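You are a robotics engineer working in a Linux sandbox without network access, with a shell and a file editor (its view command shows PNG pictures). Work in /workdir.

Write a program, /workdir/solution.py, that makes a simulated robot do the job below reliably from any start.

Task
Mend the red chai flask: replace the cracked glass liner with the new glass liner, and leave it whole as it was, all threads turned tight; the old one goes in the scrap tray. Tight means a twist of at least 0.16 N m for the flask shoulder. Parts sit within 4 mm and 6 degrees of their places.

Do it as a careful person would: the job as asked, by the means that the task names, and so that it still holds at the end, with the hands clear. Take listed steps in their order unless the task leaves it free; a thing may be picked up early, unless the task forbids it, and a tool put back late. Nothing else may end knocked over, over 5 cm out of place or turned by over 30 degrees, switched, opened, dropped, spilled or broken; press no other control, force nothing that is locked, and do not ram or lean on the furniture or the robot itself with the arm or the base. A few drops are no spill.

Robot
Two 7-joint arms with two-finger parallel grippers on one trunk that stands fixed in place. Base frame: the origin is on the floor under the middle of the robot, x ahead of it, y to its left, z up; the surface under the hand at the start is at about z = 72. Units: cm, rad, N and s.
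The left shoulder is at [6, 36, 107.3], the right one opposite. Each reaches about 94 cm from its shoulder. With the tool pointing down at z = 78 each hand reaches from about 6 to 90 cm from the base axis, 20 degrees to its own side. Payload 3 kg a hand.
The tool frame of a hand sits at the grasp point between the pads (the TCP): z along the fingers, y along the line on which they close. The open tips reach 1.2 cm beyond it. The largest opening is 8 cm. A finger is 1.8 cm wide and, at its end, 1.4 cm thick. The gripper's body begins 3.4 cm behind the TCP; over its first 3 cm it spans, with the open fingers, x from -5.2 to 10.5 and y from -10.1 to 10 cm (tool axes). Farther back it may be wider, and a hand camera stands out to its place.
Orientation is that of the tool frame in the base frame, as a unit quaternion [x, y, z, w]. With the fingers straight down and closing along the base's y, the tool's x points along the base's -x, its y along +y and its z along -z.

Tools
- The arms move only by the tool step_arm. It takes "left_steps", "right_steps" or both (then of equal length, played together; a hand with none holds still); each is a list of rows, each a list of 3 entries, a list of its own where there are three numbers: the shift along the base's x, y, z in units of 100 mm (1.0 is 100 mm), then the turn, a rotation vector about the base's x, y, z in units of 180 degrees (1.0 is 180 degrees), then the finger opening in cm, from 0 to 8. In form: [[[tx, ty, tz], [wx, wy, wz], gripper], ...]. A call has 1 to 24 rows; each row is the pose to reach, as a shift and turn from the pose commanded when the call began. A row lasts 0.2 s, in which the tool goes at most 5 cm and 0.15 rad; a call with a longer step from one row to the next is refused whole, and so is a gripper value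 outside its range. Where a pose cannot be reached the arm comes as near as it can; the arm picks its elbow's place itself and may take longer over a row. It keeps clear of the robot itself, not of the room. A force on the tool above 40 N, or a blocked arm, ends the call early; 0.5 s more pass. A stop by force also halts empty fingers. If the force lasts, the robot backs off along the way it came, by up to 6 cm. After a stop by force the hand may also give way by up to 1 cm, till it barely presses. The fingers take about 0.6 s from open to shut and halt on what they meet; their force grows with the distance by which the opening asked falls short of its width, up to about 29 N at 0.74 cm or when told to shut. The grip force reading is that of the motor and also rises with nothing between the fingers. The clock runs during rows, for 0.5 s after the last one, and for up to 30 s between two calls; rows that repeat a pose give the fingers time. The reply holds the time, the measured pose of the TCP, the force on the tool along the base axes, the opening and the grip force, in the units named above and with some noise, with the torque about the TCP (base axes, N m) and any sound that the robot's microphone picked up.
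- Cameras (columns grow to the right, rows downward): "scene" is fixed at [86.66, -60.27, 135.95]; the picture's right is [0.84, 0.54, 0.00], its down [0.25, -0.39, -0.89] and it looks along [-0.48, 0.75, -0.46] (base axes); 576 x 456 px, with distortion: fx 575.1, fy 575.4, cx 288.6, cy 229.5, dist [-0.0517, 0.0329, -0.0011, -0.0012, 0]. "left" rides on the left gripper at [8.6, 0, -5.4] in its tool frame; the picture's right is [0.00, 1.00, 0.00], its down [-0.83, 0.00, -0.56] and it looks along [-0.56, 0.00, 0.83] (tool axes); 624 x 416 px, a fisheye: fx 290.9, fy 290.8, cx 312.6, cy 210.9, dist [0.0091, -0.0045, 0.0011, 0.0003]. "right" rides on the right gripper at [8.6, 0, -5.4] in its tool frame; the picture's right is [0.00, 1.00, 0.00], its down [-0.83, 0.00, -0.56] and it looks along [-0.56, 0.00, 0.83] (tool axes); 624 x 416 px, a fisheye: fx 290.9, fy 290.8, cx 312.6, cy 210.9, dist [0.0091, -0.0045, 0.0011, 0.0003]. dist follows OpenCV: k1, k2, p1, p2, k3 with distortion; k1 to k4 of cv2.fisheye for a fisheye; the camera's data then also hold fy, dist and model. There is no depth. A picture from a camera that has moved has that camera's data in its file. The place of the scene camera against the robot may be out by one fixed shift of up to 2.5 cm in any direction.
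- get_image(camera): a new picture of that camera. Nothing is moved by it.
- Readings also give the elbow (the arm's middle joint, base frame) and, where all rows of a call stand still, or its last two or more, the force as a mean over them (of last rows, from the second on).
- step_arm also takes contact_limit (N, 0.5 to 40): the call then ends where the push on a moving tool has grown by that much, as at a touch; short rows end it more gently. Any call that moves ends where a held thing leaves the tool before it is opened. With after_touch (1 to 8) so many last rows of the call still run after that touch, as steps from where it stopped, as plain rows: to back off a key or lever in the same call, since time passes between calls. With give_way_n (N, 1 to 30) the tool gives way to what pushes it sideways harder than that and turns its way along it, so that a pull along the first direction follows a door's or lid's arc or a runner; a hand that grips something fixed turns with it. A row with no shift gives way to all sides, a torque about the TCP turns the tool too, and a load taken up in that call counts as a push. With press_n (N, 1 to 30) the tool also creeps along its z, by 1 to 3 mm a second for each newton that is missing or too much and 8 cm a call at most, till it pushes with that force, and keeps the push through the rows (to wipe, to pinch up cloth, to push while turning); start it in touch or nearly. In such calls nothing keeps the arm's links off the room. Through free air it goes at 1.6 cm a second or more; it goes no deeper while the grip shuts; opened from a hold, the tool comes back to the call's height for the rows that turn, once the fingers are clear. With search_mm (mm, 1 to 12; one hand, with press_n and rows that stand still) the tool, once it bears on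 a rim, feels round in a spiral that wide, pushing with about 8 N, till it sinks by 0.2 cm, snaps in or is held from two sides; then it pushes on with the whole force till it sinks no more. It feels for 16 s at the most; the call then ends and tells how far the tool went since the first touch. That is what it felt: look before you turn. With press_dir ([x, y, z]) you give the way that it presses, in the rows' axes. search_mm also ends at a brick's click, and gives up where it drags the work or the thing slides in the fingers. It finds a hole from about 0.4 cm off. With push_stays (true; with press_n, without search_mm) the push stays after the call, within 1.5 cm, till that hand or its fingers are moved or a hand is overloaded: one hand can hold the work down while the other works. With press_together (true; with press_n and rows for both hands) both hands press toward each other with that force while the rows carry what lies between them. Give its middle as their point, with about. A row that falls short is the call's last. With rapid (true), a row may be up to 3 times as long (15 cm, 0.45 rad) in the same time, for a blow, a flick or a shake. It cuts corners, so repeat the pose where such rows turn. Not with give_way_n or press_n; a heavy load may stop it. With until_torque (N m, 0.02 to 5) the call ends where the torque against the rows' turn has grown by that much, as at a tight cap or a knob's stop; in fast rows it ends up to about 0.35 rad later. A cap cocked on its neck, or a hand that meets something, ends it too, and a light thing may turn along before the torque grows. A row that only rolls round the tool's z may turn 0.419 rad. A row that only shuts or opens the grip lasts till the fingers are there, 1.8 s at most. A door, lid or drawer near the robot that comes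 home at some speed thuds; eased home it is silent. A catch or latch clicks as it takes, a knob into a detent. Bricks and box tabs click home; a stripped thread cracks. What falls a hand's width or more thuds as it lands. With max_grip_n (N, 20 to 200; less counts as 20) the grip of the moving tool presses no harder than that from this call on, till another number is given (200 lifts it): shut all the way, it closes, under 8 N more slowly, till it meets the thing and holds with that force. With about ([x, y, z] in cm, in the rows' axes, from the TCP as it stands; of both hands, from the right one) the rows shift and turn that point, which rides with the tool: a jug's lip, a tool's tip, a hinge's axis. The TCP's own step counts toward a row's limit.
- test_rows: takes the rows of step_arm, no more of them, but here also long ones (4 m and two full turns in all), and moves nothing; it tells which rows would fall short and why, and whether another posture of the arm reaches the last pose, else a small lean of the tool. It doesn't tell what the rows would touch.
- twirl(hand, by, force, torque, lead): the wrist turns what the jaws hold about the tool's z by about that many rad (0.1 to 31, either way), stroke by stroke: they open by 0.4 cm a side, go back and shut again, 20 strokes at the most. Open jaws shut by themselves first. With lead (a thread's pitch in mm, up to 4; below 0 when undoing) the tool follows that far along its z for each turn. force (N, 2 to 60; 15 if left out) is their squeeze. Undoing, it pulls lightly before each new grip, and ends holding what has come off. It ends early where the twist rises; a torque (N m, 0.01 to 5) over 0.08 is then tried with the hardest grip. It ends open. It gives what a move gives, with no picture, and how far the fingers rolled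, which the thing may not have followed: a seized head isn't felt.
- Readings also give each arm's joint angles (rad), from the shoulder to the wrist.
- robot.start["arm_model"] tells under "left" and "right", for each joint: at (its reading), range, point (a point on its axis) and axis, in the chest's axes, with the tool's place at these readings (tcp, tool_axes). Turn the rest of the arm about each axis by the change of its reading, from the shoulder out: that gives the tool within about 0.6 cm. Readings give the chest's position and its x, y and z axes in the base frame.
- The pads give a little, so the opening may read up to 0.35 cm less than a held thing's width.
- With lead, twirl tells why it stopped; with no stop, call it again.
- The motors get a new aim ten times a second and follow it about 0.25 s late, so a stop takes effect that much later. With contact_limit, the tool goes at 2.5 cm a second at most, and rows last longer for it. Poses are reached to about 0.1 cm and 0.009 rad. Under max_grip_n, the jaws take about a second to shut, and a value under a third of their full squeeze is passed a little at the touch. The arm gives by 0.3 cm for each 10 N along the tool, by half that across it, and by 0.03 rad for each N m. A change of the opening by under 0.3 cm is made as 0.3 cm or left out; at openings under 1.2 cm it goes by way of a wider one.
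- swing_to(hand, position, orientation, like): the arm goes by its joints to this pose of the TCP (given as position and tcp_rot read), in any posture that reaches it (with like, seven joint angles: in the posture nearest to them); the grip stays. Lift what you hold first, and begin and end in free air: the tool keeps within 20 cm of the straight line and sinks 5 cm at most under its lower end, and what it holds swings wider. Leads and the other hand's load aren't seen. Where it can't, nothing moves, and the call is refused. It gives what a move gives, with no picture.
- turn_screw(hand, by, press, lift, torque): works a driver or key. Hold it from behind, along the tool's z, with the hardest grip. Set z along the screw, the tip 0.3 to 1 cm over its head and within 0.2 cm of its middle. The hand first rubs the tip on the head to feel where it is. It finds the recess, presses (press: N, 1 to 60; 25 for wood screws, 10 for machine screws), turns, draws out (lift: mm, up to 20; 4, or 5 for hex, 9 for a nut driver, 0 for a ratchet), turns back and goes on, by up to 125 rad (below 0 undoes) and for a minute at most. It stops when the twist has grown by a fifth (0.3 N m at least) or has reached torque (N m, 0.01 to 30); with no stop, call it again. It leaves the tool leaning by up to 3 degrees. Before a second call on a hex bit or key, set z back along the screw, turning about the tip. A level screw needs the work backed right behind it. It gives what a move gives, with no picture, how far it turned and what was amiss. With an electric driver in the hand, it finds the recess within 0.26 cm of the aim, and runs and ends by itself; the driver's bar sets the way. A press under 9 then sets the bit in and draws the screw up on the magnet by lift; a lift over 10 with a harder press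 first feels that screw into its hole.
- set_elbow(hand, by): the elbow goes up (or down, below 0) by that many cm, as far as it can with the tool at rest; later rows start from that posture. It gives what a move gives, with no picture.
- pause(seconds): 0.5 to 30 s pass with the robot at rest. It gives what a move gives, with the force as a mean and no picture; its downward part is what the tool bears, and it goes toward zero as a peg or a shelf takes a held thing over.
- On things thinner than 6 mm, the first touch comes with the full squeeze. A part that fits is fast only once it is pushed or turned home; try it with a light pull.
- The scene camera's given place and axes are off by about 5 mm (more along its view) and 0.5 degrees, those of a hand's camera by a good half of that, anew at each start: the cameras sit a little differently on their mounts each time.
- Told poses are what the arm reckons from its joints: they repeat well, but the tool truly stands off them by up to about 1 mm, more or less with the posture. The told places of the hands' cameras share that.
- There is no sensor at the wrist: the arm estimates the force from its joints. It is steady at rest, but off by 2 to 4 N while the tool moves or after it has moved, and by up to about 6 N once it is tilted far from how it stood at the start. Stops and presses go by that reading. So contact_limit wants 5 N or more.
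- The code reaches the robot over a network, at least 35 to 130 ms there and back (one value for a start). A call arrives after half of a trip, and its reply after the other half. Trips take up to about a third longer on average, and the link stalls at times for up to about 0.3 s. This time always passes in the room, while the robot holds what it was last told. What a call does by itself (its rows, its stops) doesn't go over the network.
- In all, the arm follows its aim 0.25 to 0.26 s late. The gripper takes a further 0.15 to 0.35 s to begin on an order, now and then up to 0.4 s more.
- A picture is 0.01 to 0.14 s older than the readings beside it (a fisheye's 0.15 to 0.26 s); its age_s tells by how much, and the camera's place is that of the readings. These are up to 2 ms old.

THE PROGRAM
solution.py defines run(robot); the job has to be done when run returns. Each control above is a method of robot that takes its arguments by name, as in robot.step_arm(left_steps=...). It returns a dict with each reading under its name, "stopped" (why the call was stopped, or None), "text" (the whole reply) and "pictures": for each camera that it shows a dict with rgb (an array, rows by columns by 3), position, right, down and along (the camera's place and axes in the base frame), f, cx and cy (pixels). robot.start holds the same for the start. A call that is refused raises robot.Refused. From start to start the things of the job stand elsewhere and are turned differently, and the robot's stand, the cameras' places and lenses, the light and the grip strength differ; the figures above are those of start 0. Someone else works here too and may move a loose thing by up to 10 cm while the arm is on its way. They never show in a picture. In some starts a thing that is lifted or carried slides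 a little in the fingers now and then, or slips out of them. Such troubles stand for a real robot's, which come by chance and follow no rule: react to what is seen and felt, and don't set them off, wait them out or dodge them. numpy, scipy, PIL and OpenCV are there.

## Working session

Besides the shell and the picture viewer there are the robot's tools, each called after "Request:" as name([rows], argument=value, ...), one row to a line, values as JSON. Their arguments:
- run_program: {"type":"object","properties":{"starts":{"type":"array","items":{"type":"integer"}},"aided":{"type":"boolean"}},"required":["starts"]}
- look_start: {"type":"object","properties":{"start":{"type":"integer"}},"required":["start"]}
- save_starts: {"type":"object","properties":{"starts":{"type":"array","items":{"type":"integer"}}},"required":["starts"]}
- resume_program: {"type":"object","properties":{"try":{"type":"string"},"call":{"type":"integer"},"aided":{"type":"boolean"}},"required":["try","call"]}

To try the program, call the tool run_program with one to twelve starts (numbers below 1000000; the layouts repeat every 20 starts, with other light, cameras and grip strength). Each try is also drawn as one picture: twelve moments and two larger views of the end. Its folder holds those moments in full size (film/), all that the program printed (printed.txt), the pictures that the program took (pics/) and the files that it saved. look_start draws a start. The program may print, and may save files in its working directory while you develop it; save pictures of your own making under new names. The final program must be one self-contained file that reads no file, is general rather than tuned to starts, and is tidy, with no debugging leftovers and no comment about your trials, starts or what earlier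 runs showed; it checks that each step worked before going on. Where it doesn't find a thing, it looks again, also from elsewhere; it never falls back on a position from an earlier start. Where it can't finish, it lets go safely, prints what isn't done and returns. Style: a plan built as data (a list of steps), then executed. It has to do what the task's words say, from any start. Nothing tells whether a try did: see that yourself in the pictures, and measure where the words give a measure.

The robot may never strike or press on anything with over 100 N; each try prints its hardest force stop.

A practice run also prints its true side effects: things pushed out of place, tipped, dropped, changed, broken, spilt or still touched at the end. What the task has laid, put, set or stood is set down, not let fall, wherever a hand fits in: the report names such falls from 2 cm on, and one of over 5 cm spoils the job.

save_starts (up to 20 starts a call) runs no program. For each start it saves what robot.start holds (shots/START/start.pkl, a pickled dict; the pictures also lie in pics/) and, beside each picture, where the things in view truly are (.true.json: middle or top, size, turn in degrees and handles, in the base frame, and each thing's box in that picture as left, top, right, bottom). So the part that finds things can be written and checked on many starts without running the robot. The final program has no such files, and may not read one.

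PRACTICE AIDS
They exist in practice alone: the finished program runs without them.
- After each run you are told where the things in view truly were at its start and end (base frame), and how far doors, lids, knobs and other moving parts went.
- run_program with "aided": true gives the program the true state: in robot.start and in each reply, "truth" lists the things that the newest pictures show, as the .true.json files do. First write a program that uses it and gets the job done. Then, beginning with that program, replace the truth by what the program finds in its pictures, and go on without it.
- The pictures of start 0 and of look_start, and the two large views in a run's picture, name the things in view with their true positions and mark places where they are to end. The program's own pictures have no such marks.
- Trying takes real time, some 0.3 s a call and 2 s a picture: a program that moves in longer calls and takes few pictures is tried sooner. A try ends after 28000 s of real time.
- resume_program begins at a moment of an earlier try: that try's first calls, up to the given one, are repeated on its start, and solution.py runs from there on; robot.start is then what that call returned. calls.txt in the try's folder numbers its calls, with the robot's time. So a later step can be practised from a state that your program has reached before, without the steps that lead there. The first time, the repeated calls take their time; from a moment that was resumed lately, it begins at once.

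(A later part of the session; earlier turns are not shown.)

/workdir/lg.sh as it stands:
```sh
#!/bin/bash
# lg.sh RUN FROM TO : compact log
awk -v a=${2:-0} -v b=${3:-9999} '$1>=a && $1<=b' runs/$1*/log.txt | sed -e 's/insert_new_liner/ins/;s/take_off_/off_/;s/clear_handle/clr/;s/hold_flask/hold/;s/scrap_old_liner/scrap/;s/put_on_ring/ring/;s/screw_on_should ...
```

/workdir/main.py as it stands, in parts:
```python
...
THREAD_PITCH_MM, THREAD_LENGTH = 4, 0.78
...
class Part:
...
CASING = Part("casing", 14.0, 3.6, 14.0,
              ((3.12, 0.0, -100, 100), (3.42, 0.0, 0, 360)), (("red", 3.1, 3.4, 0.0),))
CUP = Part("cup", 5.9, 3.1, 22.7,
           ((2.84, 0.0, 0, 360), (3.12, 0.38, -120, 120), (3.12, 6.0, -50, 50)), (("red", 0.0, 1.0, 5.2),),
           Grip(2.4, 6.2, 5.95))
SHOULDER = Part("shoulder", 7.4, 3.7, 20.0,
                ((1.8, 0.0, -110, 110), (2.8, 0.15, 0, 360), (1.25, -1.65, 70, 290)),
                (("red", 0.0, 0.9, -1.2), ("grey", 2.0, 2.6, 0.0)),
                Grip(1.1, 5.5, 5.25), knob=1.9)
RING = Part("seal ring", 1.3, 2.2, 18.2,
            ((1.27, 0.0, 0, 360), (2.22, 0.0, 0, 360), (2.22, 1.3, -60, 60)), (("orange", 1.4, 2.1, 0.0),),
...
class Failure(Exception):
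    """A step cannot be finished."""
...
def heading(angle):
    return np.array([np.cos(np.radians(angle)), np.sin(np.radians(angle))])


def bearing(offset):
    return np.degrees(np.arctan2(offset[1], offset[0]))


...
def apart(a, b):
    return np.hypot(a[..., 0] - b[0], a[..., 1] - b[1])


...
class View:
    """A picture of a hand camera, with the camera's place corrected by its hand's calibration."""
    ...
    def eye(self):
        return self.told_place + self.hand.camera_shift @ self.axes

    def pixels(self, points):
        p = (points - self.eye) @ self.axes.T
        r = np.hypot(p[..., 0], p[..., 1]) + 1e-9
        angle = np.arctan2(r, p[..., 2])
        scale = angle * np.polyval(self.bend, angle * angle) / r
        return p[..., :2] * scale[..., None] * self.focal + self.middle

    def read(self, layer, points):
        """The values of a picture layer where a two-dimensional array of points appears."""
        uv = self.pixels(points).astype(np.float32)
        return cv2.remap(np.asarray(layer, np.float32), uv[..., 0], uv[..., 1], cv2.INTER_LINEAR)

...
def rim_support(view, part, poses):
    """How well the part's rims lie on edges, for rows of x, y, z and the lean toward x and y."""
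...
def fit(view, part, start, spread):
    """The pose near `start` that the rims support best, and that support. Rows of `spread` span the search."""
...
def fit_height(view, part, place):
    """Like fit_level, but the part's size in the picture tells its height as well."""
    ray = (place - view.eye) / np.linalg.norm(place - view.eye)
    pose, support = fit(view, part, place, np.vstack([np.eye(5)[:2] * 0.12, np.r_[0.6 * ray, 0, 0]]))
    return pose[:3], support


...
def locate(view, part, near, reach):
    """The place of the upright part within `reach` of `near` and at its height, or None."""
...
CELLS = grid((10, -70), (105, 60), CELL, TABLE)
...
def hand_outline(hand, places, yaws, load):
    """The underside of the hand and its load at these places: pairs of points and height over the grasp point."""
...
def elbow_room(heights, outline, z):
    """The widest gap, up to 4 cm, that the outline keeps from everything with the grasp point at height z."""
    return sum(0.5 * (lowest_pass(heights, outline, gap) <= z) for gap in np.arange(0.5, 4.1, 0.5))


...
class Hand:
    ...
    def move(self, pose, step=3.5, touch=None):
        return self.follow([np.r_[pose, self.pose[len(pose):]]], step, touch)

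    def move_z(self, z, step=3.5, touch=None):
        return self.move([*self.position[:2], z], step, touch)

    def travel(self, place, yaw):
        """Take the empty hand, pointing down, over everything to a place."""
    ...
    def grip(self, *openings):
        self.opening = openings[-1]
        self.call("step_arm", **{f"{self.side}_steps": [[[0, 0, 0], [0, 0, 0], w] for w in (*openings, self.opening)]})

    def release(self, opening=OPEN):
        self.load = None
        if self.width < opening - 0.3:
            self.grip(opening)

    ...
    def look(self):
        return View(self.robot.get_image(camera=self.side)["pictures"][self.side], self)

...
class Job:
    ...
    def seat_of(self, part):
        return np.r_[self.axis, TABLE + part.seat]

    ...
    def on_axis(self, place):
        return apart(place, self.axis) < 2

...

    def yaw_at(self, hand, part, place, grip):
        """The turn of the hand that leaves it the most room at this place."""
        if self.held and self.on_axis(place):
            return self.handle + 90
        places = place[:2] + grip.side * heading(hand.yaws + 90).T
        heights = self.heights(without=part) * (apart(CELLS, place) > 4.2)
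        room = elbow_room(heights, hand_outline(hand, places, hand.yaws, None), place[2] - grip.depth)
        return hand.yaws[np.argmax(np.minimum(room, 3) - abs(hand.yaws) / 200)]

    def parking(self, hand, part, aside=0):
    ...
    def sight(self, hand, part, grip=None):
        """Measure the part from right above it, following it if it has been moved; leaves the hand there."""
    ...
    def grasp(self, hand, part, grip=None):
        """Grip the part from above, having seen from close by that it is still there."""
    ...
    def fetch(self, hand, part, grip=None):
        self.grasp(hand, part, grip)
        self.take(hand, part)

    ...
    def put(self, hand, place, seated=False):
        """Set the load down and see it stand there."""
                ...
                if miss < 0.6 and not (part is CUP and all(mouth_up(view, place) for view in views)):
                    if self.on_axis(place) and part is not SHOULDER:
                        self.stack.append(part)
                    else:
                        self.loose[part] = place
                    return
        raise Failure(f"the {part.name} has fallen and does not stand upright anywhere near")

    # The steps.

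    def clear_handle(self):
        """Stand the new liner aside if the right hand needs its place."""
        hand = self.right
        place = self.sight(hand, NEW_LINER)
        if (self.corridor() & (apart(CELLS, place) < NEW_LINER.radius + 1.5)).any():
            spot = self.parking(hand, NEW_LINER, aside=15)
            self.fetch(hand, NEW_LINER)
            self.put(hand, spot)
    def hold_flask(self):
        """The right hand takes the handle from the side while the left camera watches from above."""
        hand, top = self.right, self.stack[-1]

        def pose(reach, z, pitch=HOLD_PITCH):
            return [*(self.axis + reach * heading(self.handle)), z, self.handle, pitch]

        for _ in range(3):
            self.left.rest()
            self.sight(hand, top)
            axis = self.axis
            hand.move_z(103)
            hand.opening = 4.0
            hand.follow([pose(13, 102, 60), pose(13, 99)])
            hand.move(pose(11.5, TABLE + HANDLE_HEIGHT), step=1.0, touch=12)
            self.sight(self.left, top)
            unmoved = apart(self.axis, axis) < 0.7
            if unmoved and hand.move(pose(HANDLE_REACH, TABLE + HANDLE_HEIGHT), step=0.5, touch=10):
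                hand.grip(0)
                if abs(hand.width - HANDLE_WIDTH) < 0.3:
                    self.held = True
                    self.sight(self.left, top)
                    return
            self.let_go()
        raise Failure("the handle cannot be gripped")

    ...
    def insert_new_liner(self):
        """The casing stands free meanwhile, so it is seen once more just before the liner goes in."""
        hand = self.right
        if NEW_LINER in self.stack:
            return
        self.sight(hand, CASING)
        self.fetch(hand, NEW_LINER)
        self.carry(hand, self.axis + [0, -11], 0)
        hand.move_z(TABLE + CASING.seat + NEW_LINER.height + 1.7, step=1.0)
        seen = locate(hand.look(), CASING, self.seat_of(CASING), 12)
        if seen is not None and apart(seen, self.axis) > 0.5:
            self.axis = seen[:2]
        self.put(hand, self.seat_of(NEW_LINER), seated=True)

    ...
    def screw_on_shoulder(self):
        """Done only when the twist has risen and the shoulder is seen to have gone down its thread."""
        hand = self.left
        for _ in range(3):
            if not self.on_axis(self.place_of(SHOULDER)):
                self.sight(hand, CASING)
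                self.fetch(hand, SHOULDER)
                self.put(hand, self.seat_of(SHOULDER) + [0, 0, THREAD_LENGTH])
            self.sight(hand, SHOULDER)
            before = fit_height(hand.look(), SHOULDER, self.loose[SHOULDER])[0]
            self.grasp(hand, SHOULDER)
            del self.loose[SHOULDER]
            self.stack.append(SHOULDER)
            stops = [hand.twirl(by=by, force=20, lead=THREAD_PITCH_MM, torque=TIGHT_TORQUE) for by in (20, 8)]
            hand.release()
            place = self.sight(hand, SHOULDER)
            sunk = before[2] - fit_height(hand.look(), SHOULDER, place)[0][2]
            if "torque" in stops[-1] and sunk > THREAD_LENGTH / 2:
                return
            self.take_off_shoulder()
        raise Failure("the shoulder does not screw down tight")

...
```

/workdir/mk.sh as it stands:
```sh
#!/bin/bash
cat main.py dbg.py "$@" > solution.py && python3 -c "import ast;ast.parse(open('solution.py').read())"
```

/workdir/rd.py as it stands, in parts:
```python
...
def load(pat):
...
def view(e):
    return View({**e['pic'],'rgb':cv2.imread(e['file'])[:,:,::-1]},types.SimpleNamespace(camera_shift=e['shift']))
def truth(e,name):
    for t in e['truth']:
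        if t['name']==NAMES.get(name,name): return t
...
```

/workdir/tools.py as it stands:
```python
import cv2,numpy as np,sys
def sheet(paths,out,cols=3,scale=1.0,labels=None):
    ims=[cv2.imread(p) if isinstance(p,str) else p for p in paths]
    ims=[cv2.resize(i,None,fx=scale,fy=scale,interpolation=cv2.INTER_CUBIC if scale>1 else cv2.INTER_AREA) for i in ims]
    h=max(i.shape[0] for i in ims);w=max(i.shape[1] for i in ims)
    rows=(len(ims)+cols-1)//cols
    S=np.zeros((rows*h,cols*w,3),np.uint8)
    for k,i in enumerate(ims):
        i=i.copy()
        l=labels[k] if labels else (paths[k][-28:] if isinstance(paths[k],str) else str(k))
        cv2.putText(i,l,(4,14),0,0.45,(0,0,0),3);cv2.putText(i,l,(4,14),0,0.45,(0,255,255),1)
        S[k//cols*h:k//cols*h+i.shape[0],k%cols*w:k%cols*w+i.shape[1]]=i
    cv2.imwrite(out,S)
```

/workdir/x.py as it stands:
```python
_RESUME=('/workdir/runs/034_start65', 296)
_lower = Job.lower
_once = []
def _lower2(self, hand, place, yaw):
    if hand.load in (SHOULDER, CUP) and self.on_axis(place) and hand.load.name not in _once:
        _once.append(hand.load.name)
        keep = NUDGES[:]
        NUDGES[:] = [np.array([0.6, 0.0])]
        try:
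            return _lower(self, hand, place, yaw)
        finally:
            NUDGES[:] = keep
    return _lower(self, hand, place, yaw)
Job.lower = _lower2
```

View /workdir/runs/043_start84/film.png

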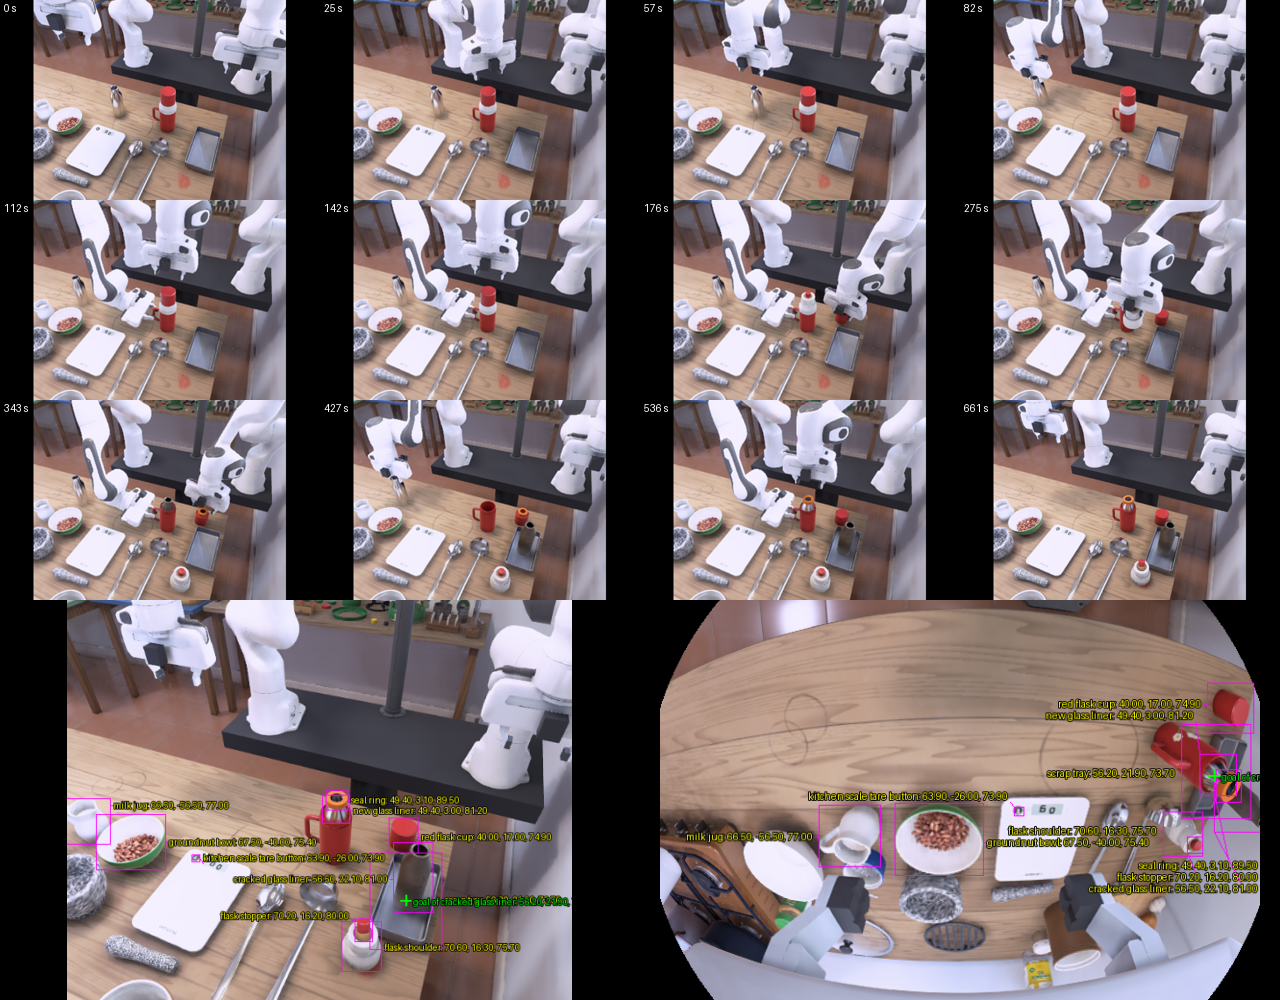

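```bash
cd /workdir && ls runs/043_start84; ls runs/043_start84/pics | tail -32 | tr '\n' ' '; sed -n '290,363p' runs/043_start84/calls.txt | tr '\n' ';'
```

```text
calls.txt
film
film.png
pics
printed.txt
solution.py
334_left.json 334_left.png 336_left.json 336_left.png 341_left.json 341_left.png 348_left.json 348_left.png 351_left.json 351_left.png 354_left.json 354_left.png 358_left.json 358_left.png 360_left.json 360_left.png 366_left.json 366_left.png 368_left.json 368_left.png 375_left.json 375_left.png 377_left.json 377_left.png 383_left.json 383_left.png 385_left.json 385_left.png 392_left.json 392_left.png 394_left.json 394_left.png 290 534.5 s get_image;291 535.8 s step_arm;292 539.8 s step_arm;293 541.4 s step_arm;294 541.4 s get_image;295 542.8 s step_arm;296 542.9 s get_image;297 544.1 s step_arm;298 546.9 s step_arm;299 549.8 s step_arm;300 552.0 s step_arm;301 552.0 s get_image;302 554.2 s step_arm;303 555.2 s step_arm;304 556.7 s step_arm;305 557.9 s step_arm;306 559.6 s step_arm;307 563.4 s step_arm;308 563.5 s get_image;309 566.9 s step_arm;310 566.9 s get_image;311 571.8 s step_arm;312 573.0 s step_arm;313 573.0 s get_image;314 574.3 s step_arm;315 578.3 s step_arm;316 579.8 s step_arm;317 579.9 s get_image;318 581.2 s step_arm;319 581.3 s get_image;320 582.6 s step_arm;321 585.1 s step_arm;322 588.2 s step_arm;323 591.4 s step_arm;324 592.4 s step_arm;325 592.4 s get_image;326 593.8 s step_arm;327 593.8 s get_image;328 595.1 s step_arm;329 597.9 s step_arm;330 600.8 s step_arm;331 604.0 s step_arm;332 605.0 s step_arm;333 605.0 s get_image;334 606.4 s step_arm;335 606.4 s get_image;336 607.7 s step_arm;337 610.5 s step_arm;338 613.4 s step_arm;339 616.6 s step_arm;340 617.7 s step_arm;341 617.8 s get_image;342 619.2 s step_arm;343 619.2 s get_image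;344 620.3 s step_arm;345 623.1 s step_arm;346 626.1 s step_arm;347 629.3 s step_arm;348 630.2 s step_arm;349 630.4 s get_image;350 631.8 s step_arm;351 631.9 s get_image;352 633.0 s step_arm;353 635.5 s step_arm;354 638.5 s step_arm;355 641.6 s step_arm;356 643.4 s step_arm;357 647.1 s step_arm;358 648.5 s step_arm;359 650.1 s step_arm;360 655.5 s step_arm;361 656.9 s step_arm;362 658.4 s step_arm;363 661.1 s step_arm;
```

```bash
cd /workdir && python3 - <<'EOF'
import glob,cv2,json
from tools import sheet
F=sorted(glob.glob('runs/043_start84/pics/*_left.png'),key=lambda f:int(f.split('/')[-1].split('_')[0]))
S=F[-16:][:3]+F[-16:][3:6]+F[-10:][:3]
S=[F[-15],F[-14],F[-13],F[-12],F[-10],F[-9],F[-2],F[-1],F[-16]]
sheet(S,'tmp/a.png',3,0.8,[f.split('/')[-1] for f in S])
print([f.split('/')[-1] for f in F[-16:]])
print(open(F[-1][:-3]+'json').read()[:600])
EOF
```

```text
['334_left.png', '336_left.png', '341_left.png', '348_left.png', '351_left.png', '354_left.png', '358_left.png', '360_left.png', '366_left.png', '368_left.png', '375_left.png', '377_left.png', '383_left.png', '385_left.png', '392_left.png', '394_left.png']
{"position": [72.77, 24.89, 89.71], "right": [0.9662, -0.2578, -0.0001], "down": [-0.2135, -0.8002, 0.5604], "along": [-0.1446, -0.5414, -0.8282], "f": 290.9, "cx": 312.6, "cy": 210.9, "fy": 290.8, "dist": [0.0091, -0.0045, 0.0011, 0.0003], "model": "fisheye", "age_s": 0.262}
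```

View /workdir/tmp/a.png

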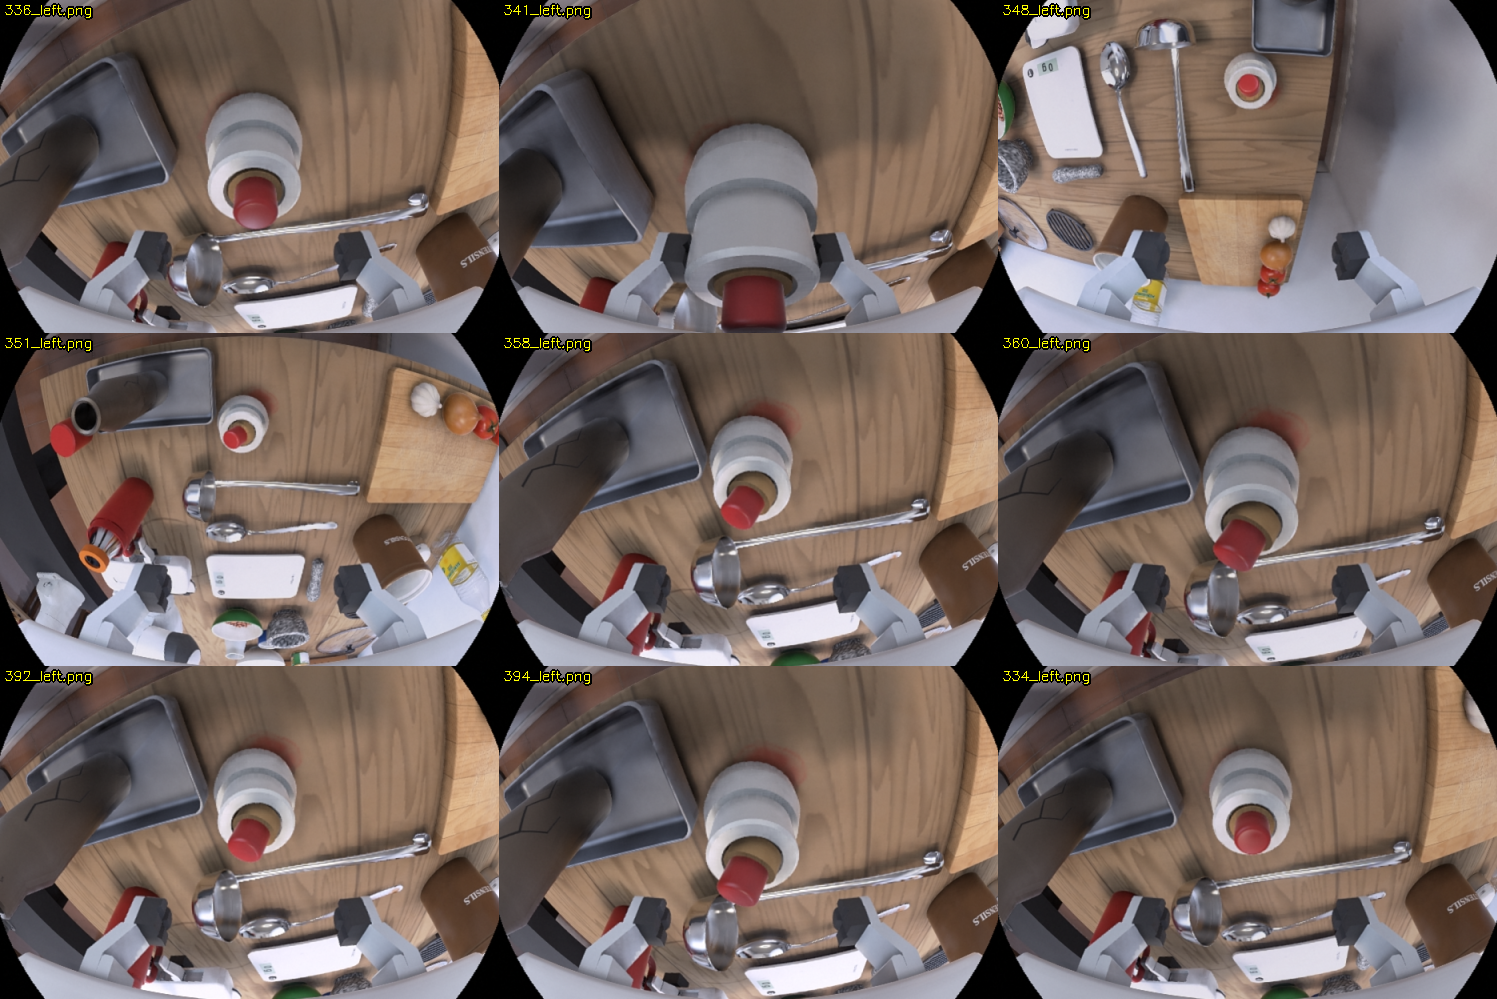

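```bash
cd /workdir && grep -h -o -E "the [a-z ]+ (slipped|is no longer)" runs/0[2-4]*/printed.txt | sort | uniq -c; grep -l "shoulder slipped" runs/*/printed.txt; cat > t23.py <<'EOF'
from rd import *
import json,sys
STOPPER=Part("stopper",3.3,1.6,21.9,((1.25,0.25,70,290),),(("red",0,0.9,0.7),))
def off(v,p):
    q,s=fit(v,STOPPER,p+[0,0,1.9],np.eye(5)[:2]*0.35)
    return (q[:2]-p[:2]),s
for pat in ('034_start6','041','042'):
  for e in load(pat):
    if e.get('part')=='shoulder' and e.get('found') is not None and e['tag'].startswith(('screw','attempt/screw')):
        v=view(e);o,s=off(v,e['found']);t=truth(e,'flask stopper')
        if np.hypot(*o)>0.13 or t['tilt']>1: print(e['run'],e['n'],np.round(o,2),round(s,2),t['tilt'])
for n in (334,358,366,392):
    f=f'runs/043_start84/pics/{n}_left'
    v=View({**json.load(open(f+'.json')),'rgb':cv2.imread(f+'.png')[:,:,::-1]},types.SimpleNamespace(camera_shift=np.zeros(3)))
    p=locate(v,SHOULDER,np.array([71,16.5,79.4]),6);print(n,p,off(v,p),rim_support(v,SHOULDER,np.r_[p,0,0][None]))
EOF
python3 t23.py
```

```text
      1 the cracked liner slipped
     10 the cup slipped
      4 the new liner slipped
      4 the shoulder slipped
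runs/030_start54/printed.txt
runs/034_start62/printed.txt
runs/034_start68/printed.txt
runs/043_start84/printed.txt
034_start63 310 [-0.17  0.17] 0.62 0
034_start63 344 [-0.18  0.01] 0.77 0
034_start63 345 [-0.15  0.02] 0.78 0
034_start63 347 [-0.16  0.02] 0.79 0
034_start63 359 [-0.16 -0.01] 0.72 0
034_start64 316 [-0.15 -0.04] 0.74 0
034_start64 317 [-0.14 -0.  ] 0.77 0
034_start64 319 [-0.14 -0.03] 0.77 0
034_start65 365 [-0.12 -0.08] 0.79 7
034_start65 366 [-0.13 -0.08] 0.81 7
034_start65 368 [-0.12 -0.08] 0.82 7
034_start68 294 [0.11 0.07] 0.69 0
041_start65 341 [-0.18 -0.03] 0.83 7
041_start65 343 [-0.18 -0.04] 0.77 7
041_start65 345 [-0.17 -0.04] 0.8 7
334 [73.20445273 17.10171662 79.4       ] (array([0.08599705, 0.0997806 ]), np.float64(0.7596097844189003)) [0.7612917]
358 [70.30723609 16.21615135 79.4       ] (array([-0.89215385, -0.14864928]), np.float64(0.5483309643553705)) [0.65123773]
366 [70.31544704 16.29203803 79.4       ] (array([-0.78907486, -0.37251503]), np.float64(0.5432438803889298)) [0.67138762]
392 [70.69305774 16.37074867 79.4       ] (array([-0.75739512, -0.26788659]), np.float64(0.5390183064963217)) [0.65247992]
```

```bash
cd /workdir && cat > t24.py <<'EOF'
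from rd import *
from tools import sheet
import json
ims=[];lab=[]
def crop(im,v,p):
    u=v.pixels(p+[0,0,0.5]).astype(int);r=62
    im=cv2.copyMakeBorder(im,r,r,r,r,0)
    return cv2.resize(im[u[1]:u[1]+2*r,u[0]:u[0]+2*r],None,fx=2.6,fy=2.6,interpolation=cv2.INTER_CUBIC)
for pat,ns in (('034_start65',(368,370,380)),('041',(345,347)),('034_start63',(347,349)),('034_start64',(319,321)),('034_start61',())):
    last=None
    for e in load(pat):
        if e.get('part')=='shoulder' and e.get('found') is not None: last=e['found']
        if e['n'] in ns:
            ims.append(crop(cv2.imread(e['file']),view(e),last));t=truth(e,'flask stopper');lab.append(f"{e['run']} {e['n']} t{t['tilt']}")
for n in (336,360,394):
    f=f'runs/043_start84/pics/{n}_left'
    v=View({**json.load(open(f+'.json')),'rgb':cv2.imread(f+'.png')[:,:,::-1]},types.SimpleNamespace(camera_shift=np.zeros(3)))
    p=locate(v,SHOULDER,np.array([71,16.5,79.4]),6)
    ims.append(crop(cv2.imread(f+'.png'),v,p));lab.append(f'84 {n}')
sheet(ims,'tmp/a.png',4,1.0,lab)
EOF
python3 t24.py
```

```text
(no output)
```

View /workdir/tmp/a.png

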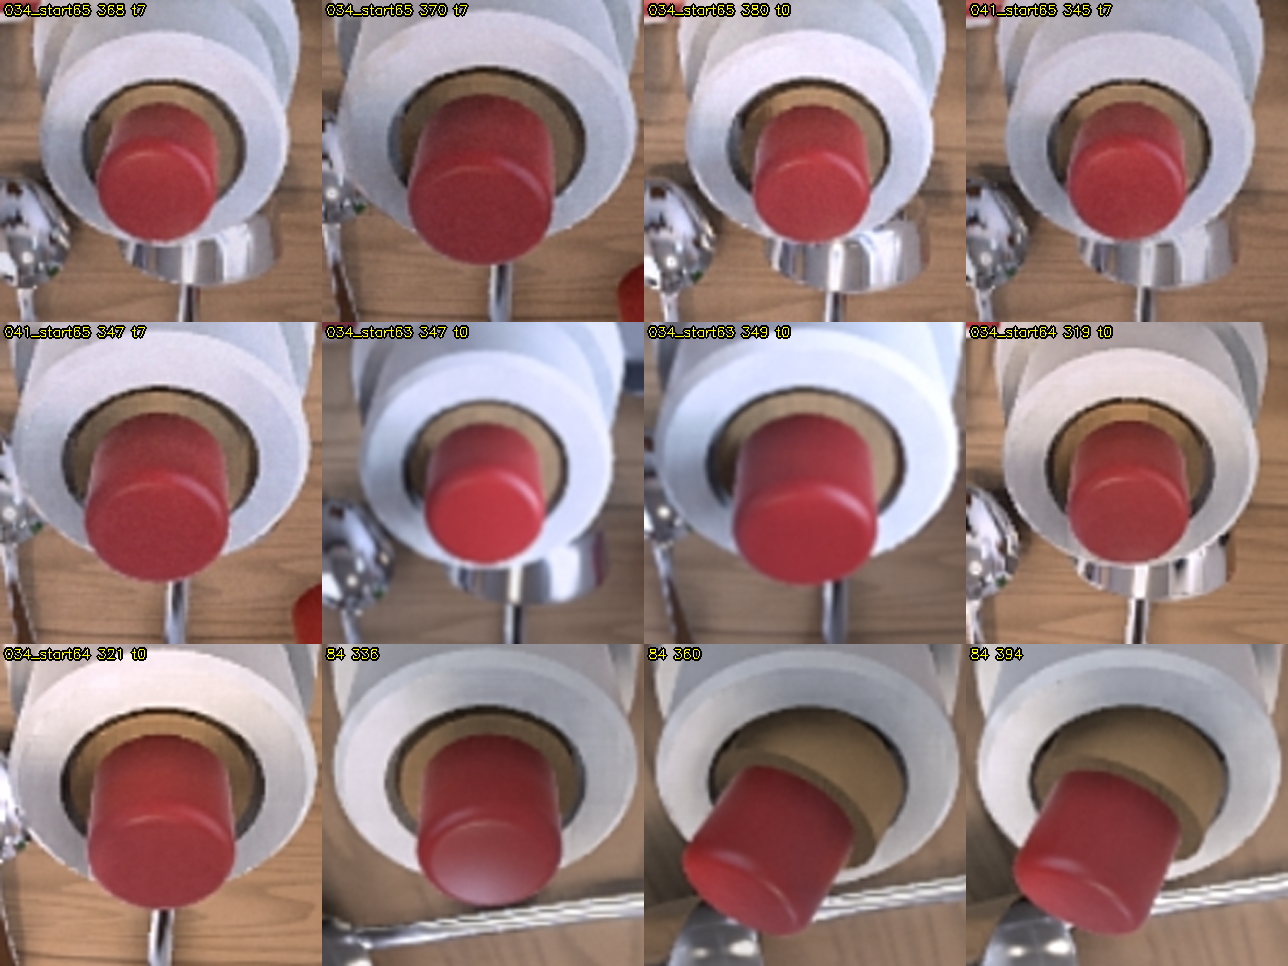

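```bash
cd /workdir && cat > t25.py <<'EOF'
from rd import *
import json,sys,pickle
data=[]
for pat in ('033','034','041','042'):
  last=None
  for e in load(pat):
    if e.get('part')=='shoulder' and e.get('found') is not None:
        t=truth(e,'flask stopper')
        if t: data.append((e['run'],e['n'],e['tag'][-28:],view(e),e['found'],t['tilt']))
for n in (334,358,366,392):
    f=f'runs/043_start84/pics/{n}_left'
    v=View({**json.load(open(f+'.json')),'rgb':cv2.imread(f+'.png')[:,:,::-1]},types.SimpleNamespace(camera_shift=np.zeros(3)))
    data.append(('84',n,'',v,locate(v,SHOULDER,np.array([71,16.5,79.4]),6),0 if n==334 else 25))
print(len(data),sorted(set(d[5] for d in data)))
for name,rims in (('A',((1.25,0.25,70,290),(1.25,1.95,-70,70))),('B',((1.25,0.25,70,290),(1.25,1.95,-70,70),(1.6,1.95,-110,110))),('C',((1.25,0.25,70,290),(1.25,1.9,-80,80))),('D',((1.25,0.25,70,290),(1.25,2.0,-80,80)))):
    ST=Part("stopper",3.3,1.6,21.9,rims,())
    R=[]
    for run,n,tag,v,p,t in data:
        sp=np.array([[.15,0,0,0,0],[0,.15,0,0,0],[.4,0,0,.2,0],[0,.4,0,0,.2]])
        q,s=fit(v,ST,p+[0,0,1.9],sp)
        ax=v.axes[0][:2];ay=np.array([-ax[1],ax[0]])
        R.append((t,np.degrees(np.arctan(q[3:]@ax)),np.degrees(np.arctan(q[3:]@ay)),s,np.hypot(*(q[:2]-p[:2]))))
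    R=np.array(R);z=R[:,0]==0
    print(name,'mean',R[z].mean(0).round(2),'sd',R[z].std(0).round(2),'max',abs(R[z]-R[z].mean(0)).max(0).round(2),'min sup',R[z,3].min().round(2));print(R[~z].round(2))
EOF
python3 t25.py
```

```text
111 [0, 7, 25]
A mean [ 0.    0.57 15.69  0.92  0.36] sd [0.   1.12 1.96 0.07 0.06] max [ 0.    4.56 12.53  0.33  0.25] min sup 0.7
[[  7.    -3.37  17.22   0.93   0.45]
 [  7.    -3.16  17.2    0.94   0.44]
 [  7.    -0.36  16.67   0.94   0.42]
 [  7.    -1.32  16.96   0.92   0.46]
 [  7.     0.68  18.5    0.92   0.48]
 [  7.     1.52  17.96   0.94   0.47]
 [ 25.    13.94  41.34   0.74   1.47]
 [ 25.    -5.39  18.23   0.57   1.01]
 [ 25.   -11.98  18.01   0.7    0.96]]
B mean [ 0.   -0.16 12.19  0.72  0.32] sd [0.   5.13 5.63 0.05 0.07] max [ 0.   28.51 19.49  0.21  0.35] min sup 0.51
[[  7.    -4.9   17.09   0.73   0.46]
 [  7.    -3.19  17.01   0.73   0.44]
 [  7.     4.85   7.03   0.71   0.26]
 [  7.   -13.86  -4.48   0.76   0.29]
 [  7.   -10.05   6.4    0.72   0.34]
 [  7.   -10.18   4.56   0.72   0.3 ]
 [ 25.   -21.13  35.76   0.59   1.44]
 [ 25.    24.19  38.87   0.67   1.46]
 [ 25.    21.41  37.52   0.63   1.44]]
C mean [ 0.    0.82 15.14  0.9   0.35] sd [0.   1.41 1.64 0.07 0.06] max [0.   5.74 6.9  0.35 0.23] min sup 0.73
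[[  7.    -1.97  16.5    0.91   0.43]
 [  7.    -0.63  16.86   0.93   0.43]
 [  7.    -0.82  15.72   0.94   0.4 ]
 [  7.    -1.3   16.95   0.88   0.46]
 [  7.     1.51  18.39   0.9    0.48]
 [  7.     1.11  16.86   0.92   0.44]
 [ 25.   -12.11  -3.67   0.08   0.72]
 [ 25.    27.97  19.92   0.72   1.28]
 [ 25.   -10.94  15.95   0.67   0.92]]
D mean [ 0.    0.79 16.22  0.9   0.36] sd [0.   1.34 1.93 0.07 0.06] max [ 0.    4.81 10.68  0.35  0.24] min sup 0.7
[[  7.    -1.82  17.61   0.91   0.45]
 [  7.    -0.31  17.25   0.93   0.42]
 [  7.    -0.66  16.92   0.94   0.41]
 [  7.    -1.17  17.97   0.88   0.47]
 [  7.     1.46  19.32   0.9    0.49]
 [  7.     1.21  18.07   0.92   0.46]
 [ 25.   -22.71 -10.82   0.77   1.36]
 [ 25.    33.09  22.26   0.76   1.32]
 [ 25.   -12.06  17.99   0.66   0.94]]
```

```bash
cd /workdir && python3 - <<'EOF'
s=open('main.py').read()
def rep(a,b,n=1):
    global s
    assert s.count(a)==n,(a,s.count(a))
    s=s.replace(a,b)
rep('''RING = Part("seal ring"''','''STOPPER = Part("stopper", 3.3, 1.25, 21.9, ((1.25, 0.25, 70, 290),), ())
RING = Part("seal ring"''')
rep('''    def yaw_at(self, hand, part, place, grip):
        """The turn of the hand that leaves it the most room at this place."""
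        if self.held and self.on_axis(place):
            return self.handle + 90
        places = place[:2] + grip.side * heading(hand.yaws + 90).T
        heights = self.heights(without=part) * (apart(CELLS, place) > 4.2)
        room = elbow_room(heights, hand_outline(hand, places, hand.yaws, None), place[2] - grip.depth)
        return hand.yaws[np.argmax(np.minimum(room, 3) - abs(hand.yaws) / 200)]
''','''    def room_at(self, hand, part, place, grip):
        """The gap that the hand keeps from other things at this place, for each of its turns."""
        places = place[:2] + grip.side * heading(hand.yaws + 90).T
        heights = self.heights(without=part) * (apart(CELLS, place) > 4.2)
        return elbow_room(heights, hand_outline(hand, places, hand.yaws, None), place[2] - grip.depth)

    def yaw_at(self, hand, part, place, grip):
        """The turn of the hand that leaves it the most room at this place."""
        if self.held and self.on_axis(place):
            return self.handle + 90
        return hand.yaws[np.argmax(np.minimum(self.room_at(hand, part, place, grip), 3) - abs(hand.yaws) / 200)]
''')
rep('''    # The steps.
''','''    def straighten_stopper(self, hand):
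        """A jolt can leave the stopper askew in the shoulder; fingers closing along its lean let it drop back in."""
        for _ in range(5):
            knob = self.sight(hand, SHOULDER) + [0, 0, SHOULDER.knob]
            lean = (fit(hand.look(), STOPPER, knob, np.eye(5)[:2] * 0.4)[0][:2] - knob[:2])
            if np.linalg.norm(lean) < 0.4:
                return
            along = abs(heading(hand.yaws + 90).T @ heading(bearing(lean)))
            room = self.room_at(hand, SHOULDER, knob, STOPPER.grip)
            hand.travel(knob + [0, 0, 3], hand.yaws[np.argmax(np.minimum(room, 1.5) + along - abs(hand.yaws) / 900)])
            hand.move(knob, step=0.3, touch=8)
            hand.grip(*np.linspace(5.6, 2 * STOPPER.radius + 0.2, 8))
            hand.release()
            hand.move_z(knob[2] + 3, step=0.5)
        raise Failure("the stopper does not sit straight in the shoulder")

    # The steps.
''')
rep('''        for _ in range(3):
            self.grasp(hand, SHOULDER)
            if self.on_axis(hand.position):''','''        for _ in range(3):
            self.straighten_stopper(hand)
            self.grasp(hand, SHOULDER)
            if self.on_axis(hand.position):''')
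rep('''                self.sight(hand, CASING)
                self.fetch(hand, SHOULDER)
                self.put(hand, self.seat_of(SHOULDER) + [0, 0, THREAD_LENGTH])
            self.sight(hand, SHOULDER)
''','''                self.sight(hand, CASING)
                self.straighten_stopper(hand)
                self.fetch(hand, SHOULDER)
                self.put(hand, self.seat_of(SHOULDER) + [0, 0, THREAD_LENGTH])
            self.straighten_stopper(hand)
''')
rep('''            if "torque" in stops[-1] and sunk > THREAD_LENGTH / 2:
                return
''','''            if "torque" in stops[-1] and sunk > THREAD_LENGTH / 2:
                return self.straighten_stopper(hand)
''')
open('main.py','w').write(s)
EOF
cat > t26.py <<'EOF'
# state of 043_start84 at the shoulder step, rebuilt from its pictures
from rd import *
import json
F=sorted(glob.glob('runs/043_start84/pics/*.png'),key=lambda f:int(f.split('/')[-1].split('_')[0]))
print([f.split('/')[-1] for f in F[:16]])
def V(f): return View({**json.load(open(f[:-3]+'json')),'rgb':cv2.imread(f)[:,:,::-1]},types.SimpleNamespace(camera_shift=np.zeros(3)))
L=[f for f in F if f.endswith('left.png') and not f.split('/')[-1].startswith('000')][2:5];print(L)
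rows,seen=[],[]
for f in L:
    v=V(f);p=locate(v,CUP,np.array([49.5,3,94.7]),12)
    rows.append(np.column_stack([np.eye(3)[:, :2], -v.axes.T]));seen.append(fit_height(v,CUP,p)[0]-[0,0,p[2]])
a=np.linalg.lstsq(np.vstack(rows),np.hstack(seen),rcond=None)[0];print(a)
st=[x for x in pickle.load(open('runs/034_start64/states.pkl','rb')) if x['step'].startswith('screw')][0]
print(st['stack'],st['loose'],st['hands'],st['d']['tray'],st['d']['axis'])
st['n']=308;st['hands']['left']=(a[2:],8.0);st['d']['axis']=np.array([49.4,3.0])
st['loose'].update({'cup':np.array([40,17,77.9]),'shoulder':np.array([70.6,16.3,79.4]),'cracked liner':np.array([56.5,22.1,89.6])})
pickle.dump([st],open('runs/043_start84/states.pkl','wb'))
EOF
python3 t26.py; echo "_RESUME=('/workdir/runs/043_start84', 308)" > x.py; ./mk.sh x.py
```

```text
['000_scene.png', '000_left.png', '000_right.png', '002_left.png', '005_left.png', '009_right.png', '011_right.png', '015_right.png', '018_right.png', '020_right.png', '024_left.png', '027_left.png', '029_left.png', '035_right.png', '036_right.png', '038_right.png']
['runs/043_start84/pics/024_left.png', 'runs/043_start84/pics/027_left.png', 'runs/043_start84/pics/029_left.png']
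[ 4.94676620e+01  3.05252483e+00 -1.52889232e-01 -3.25933227e-02
  1.83983626e-03]
['casing', 'new liner', 'seal ring'] {'cup': array([39.97640888, 18.36289901, 77.9       ]), 'shoulder': array([73.0694796 , 17.03180876, 79.4       ]), 'cracked liner': array([56.47226649, 21.83264983, 89.6       ])} {'left': (array([-0.02710873,  0.01961342,  0.02927237]), 8.0), 'right': (array([-0.01287259,  0.02912228, -0.08773513]), 0)} (array([56.4, 21.9, 75.5]), 0) [49.52064501  2.88671131]
```

Request:
resume_program(try="043_start84", call=308, aided=true)

```text
start 84: the program ran to its end; ended at 824 s after 129 calls; force stops 0; side effects: none; picture: runs/044_start84/film.png
truly, at the start (base frame, cm): new glass liner middle [50.5, -22.6, 80.6], turned -39.0 degrees; flask shoulder middle [49.5, 3.0, 88.3], turned -90.0 degrees; red flask cup middle [49.5, 3.0, 91.8], turned -90.0 degrees; scrap top [56.2, 21.9, 72.4], turned -90.0 degrees; scrap tray middle [56.2, 21.9, 73.7], turned -90.0 degrees; flask casing middle [49.5, 1.0, 79.0], turned -90.0 degrees
truly, at the end (base frame, cm): flask shoulder middle [50.0, 3.0, 88.3], turned -22.0 degrees; red flask cup middle [50.0, 3.0, 91.8], turned -87.0 degrees; cracked glass liner middle [56.5, 22.1, 81.0], turned -89.0 degrees; scrap top [56.2, 21.9, 72.4], turned -90.0 degrees; scrap tray middle [56.2, 21.9, 73.7], turned -90.0 degrees; kitchen scale tare button middle [63.9, -26.0, 73.9], slid to -0.0 (shut 0.0, open 0.2); groundnut bowl middle [67.5, -40.0, 75.4], turned 180.0 degrees; milk jug middle [66.5, -56.5, 77.0], turned -80.0 degrees
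truly, parts that move: kitchen scale tare button slides from 0 (shut) to 2 (open) mm: -0 at the start, -0 to -0 on the way, -0 at the end
The flask is mended.
```

```bash
cd /workdir && ./lg.sh 044_start84 308 400 140 | sed 's/attempt\///;s/straighten_stopper/str/' | grep -E 'str|stopper|L7|twirl' | head -50; python3 - <<'EOF'
from rd import *
for e in load('044')[:6]:
    t=truth(e,'flask stopper');print(e['n'],e['tag'][-30:],t and (t['centre'],t['tilt']))
EOF
```

```text
312 568.4 screw/str/sight l [49.34 2.98 98.55] w 8.0 0.2 F [0 -2 -1] 
313 572.4 screw/str/sight l [70.66 16.32 98.51] w 8.0 0.1 F [-0 -2 0] 
314 573.9 screw/str/sight l [70.53 16.26 87.68] w 8.0 0.1 F [1 -2 1] 
317 575.3 screw/str l [70.23 16.42 84.29] w 8.0 0.0 F [0 -1 0] 
318 578.0 screw/str l [70.19 16.41 81.35] w 8.0 0.0 F [1 -1 2] L8 
319 581.6 screw/str l [70.22 16.39 81.46] w 3.08 22.0 F [0 -1 5] 
320 583.9 screw/str l [70.23 16.37 81.48] w 8.0 0.0 F [1 -1 -0] 
321 585.8 screw/str l [70.19 16.42 84.17] w 8.0 0.0 F [1 -1 -1] 
322 587.0 screw/str/sight l [70.18 16.49 87.63] w 8.0 0.1 F [1 -1 -1] 
325 588.4 screw/str l [70.22 16.38 84.35] w 8.0 0.0 F [0 -1 0] 
326 591.3 screw/str l [70.19 16.46 81.22] w 8.0 0.0 F [-0 -1 -0] L8 
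327 594.2 screw/str l [70.34 16.25 81.69] w 2.37 6.3 F [3 -5 6] 
328 595.9 screw/str l [70.11 16.44 81.24] w 7.98 0.0 F [-0 -2 -0] 
329 598.1 screw/str l [70.16 16.40 84.34] w 7.98 0.0 F [1 -2 -0] 
330 599.1 screw/str/sight l [70.15 16.48 87.69] w 7.98 0.1 F [1 -0 -1] 
331 599.1 T flask stopper [69.8, 16.1, 80.1] -> [70.2, 16.6, 80.1] yaw -141.0 tilt 27
333 601.1 screw/str l [70.16 16.46 98.50] w 7.98 0.0 F [1 -1 -1] 
334 602.5 screw/str l [70.31 17.16 98.45] w 7.98 0.1 F [0 -2 0] 
335 604.2 screw/str l [70.37 17.18 84.33] w 7.98 0.0 F [1 -1 0] 
336 607.2 screw/str l [70.33 17.11 81.34] w 7.98 0.2 F [-0 -1 1] L8 
337 610.0 screw/str l [70.34 17.15 81.33] w 2.69 0.1 F [0 -2 1] 
338 611.7 screw/str l [70.34 17.15 81.33] w 7.98 0.1 F [0 -2 1] 
339 613.6 screw/str l [70.32 17.14 84.34] w 7.98 0.0 F [-0 -1 -0] 
340 615.4 screw/str/sight l [70.25 17.17 98.45] w 7.98 0.1 F [1 -2 -0] 
341 616.8 screw/str/sight l [70.40 17.16 98.50] w 7.98 0.0 F [0 -0 -1] 
342 618.3 screw/str/sight l [70.33 17.20 87.67] w 7.98 0.0 F [0 -1 1] 
343 618.3 T flask stopper [70.2, 16.6, 80.1] -> [70.3, 17.0, 79.6] yaw -143.0 tilt 0
363 645.2 T flask stopper [70.3, 17.0, 79.6] -> [49.5, 3.1, 100.7] yaw -35.0 tilt 0
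367 657.8 screw/put/lower l [49.37 3.00 91.69] w 5.41 17.9 F [0 0 1] L7 STOP r18 touch
371 663.2 T flask stopper [49.5, 3.1, 100.7] -> [49.4, 3.0, 93.1] yaw -34.0 tilt 0
382 723.8 screw l twirl [49.57 2.85 91.05] w 6.83 0.1 F [1 -1 -1] {'by': 20, 'force': 20, 'lead': 4, 'torque': 0.25} STOP the twist 
383 736.2 screw l twirl [49.69 2.79 91.16] w 6.81 0.0 F [0 -1 -0] {'by': 8, 'force': 20, 'lead': 4, 'torque': 0.25} STOP the twist a
387 743.5 T flask stopper [49.4, 3.0, 93.1] -> [50.0, 3.0, 92.3] yaw -40.0 tilt 0
389 744.8 screw/str/sight l [49.96 3.05 100.32] w 8.0 0.1 F [-1 -0 -1] 
311 ttempt/screw_on_shoulder/sight ([69.8, 16.1, 80.1], 30)
315 ulder/straighten_stopper/sight ([69.8, 16.1, 80.1], 30)
316 on_shoulder/straighten_stopper ([69.8, 16.1, 80.1], 30)
323 ulder/straighten_stopper/sight ([69.9, 16.1, 80.0], 31)
324 on_shoulder/straighten_stopper ([69.9, 16.1, 80.0], 31)
331 ulder/straighten_stopper/sight ([70.2, 16.6, 80.1], 27)
```

```bash
cd /workdir && cat > t27.py <<'EOF'
from rd import *
data=[]
for pat in ('034',):
  for e in load(pat):
    if e.get('part')=='shoulder' and e.get('found') is not None and 'sight' in e['tag']:
        t=truth(e,'flask stopper')
        if t and t['tilt']==0: data.append((view(e),e['found']))
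data=data[::2];print(len(data))
def sup(r,d,a,b):
    P=Part("s",3.3,1.6,21.9,((r,d,a,b),),())
    return np.mean([rim_support(v,P,np.r_[p+[0,0,1.9],0,0][None])[0] for v,p in data])
for nm,(a,b),R,D in (('far',(60,300),np.arange(1.05,1.4,.05),np.arange(-0.1,0.6,.1)),('near',(-85,85),np.arange(1.05,1.85,.05),np.arange(0,2.5,.1))):
    M=np.array([[sup(r,d,a,b) for d in D] for r in R])
    print(nm);print('     ',' '.join('%3.1f'%d for d in D))
    for r,row in zip(R,M): print('%.2f '%r,' '.join('%3d'%(100*x) for x in row))
EOF
python3 t27.py
```

```text
42
far
      -0.1 0.0 0.1 0.2 0.3 0.4 0.5
1.05   47  63  61  34  14   9   8
1.10   37  53  71  63  35  19  14
1.15   25  39  59  78  62  37  23
1.20   13  24  38  62  76  58  37
1.25    4  11  21  34  62  68  51
1.30   -1   3  10  17  33  57  56
1.35   -4  -1   4  10  15  35  51
near
      0.0 0.1 0.2 0.3 0.4 0.5 0.6 0.7 0.8 0.9 1.0 1.1 1.2 1.3 1.4 1.5 1.6 1.7 1.8 1.9 2.0 2.1 2.2 2.3 2.4
1.05   28  25  26  32  33  26  20  17  16  14  13  14  16  16  15  12  10  10  12  20  40  67  82  75  55
1.10   24  27  34  35  28  21  18  17  16  15  16  17  18  17  14  12  12  15  24  44  71  84  75  52  33
1.15   28  35  36  29  22  19  18  16  16  17  18  19  18  16  15  15  18  26  46  71  83  71  47  27  16
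1.20   33  35  28  21  19  18  17  16  17  19  20  20  19  17  17  20  28  47  71  80  65  40  20  10   7
1.25   30  24  18  16  16  14  14  15  17  19  19  18  16  16  19  27  44  66  74  57  32  13   6   4   9
1.30   18  12  10  10  10   9  10  12  14  15  13  12  12  15  22  38  58  64  48  24   8   2   2   8  19
1.35    8   6   5   5   5   6   8   9  10   9   7   7  10  18  32  51  56  40  18   4   0   1   8  20  27
1.40    2   1   1   1   2   4   6   7   7   6   6   9  15  28  45  50  35  15   3   0   2  10  23  30  26
1.45    0  -1   0   0   3   5   6   5   4   5   8  15  27  42  46  33  14   3   1   4  13  27  34  28  30
1.50   -3  -2  -1   1   4   6   6   5   5   8  14  26  40  45  33  16   5   4   7  17  31  37  29  30  55
1.55   -4  -3   0   2   5   7   7   8  10  14  24  38  43  33  18   9   8  13  23  36  39  27  29  58  80
1.60   -4  -2   0   3   5   7   9  12  17  25  36  41  33  19  11  11  17  27  38  38  25  30  65  87  78
1.65   -3   0   2   4   5   7  11  18  27  39  45  36  21  13  12  17  26  35  33  22  34  74  96  83  59
1.70   -2   0   2   3   5   9  15  25  38  46  41  29  21  19  22  28  35  32  24  44  88 105  86  59  42
1.75    0   1   2   4   7  13  22  34  43  40  31  26  28  32  39  46  45  43  68 109 117  89  58  39  29
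1.80    0   2   3   6  11  19  30  39  37  28  24  27  34  44  55  59  62  88 122 119  84  51  33  23  17
```

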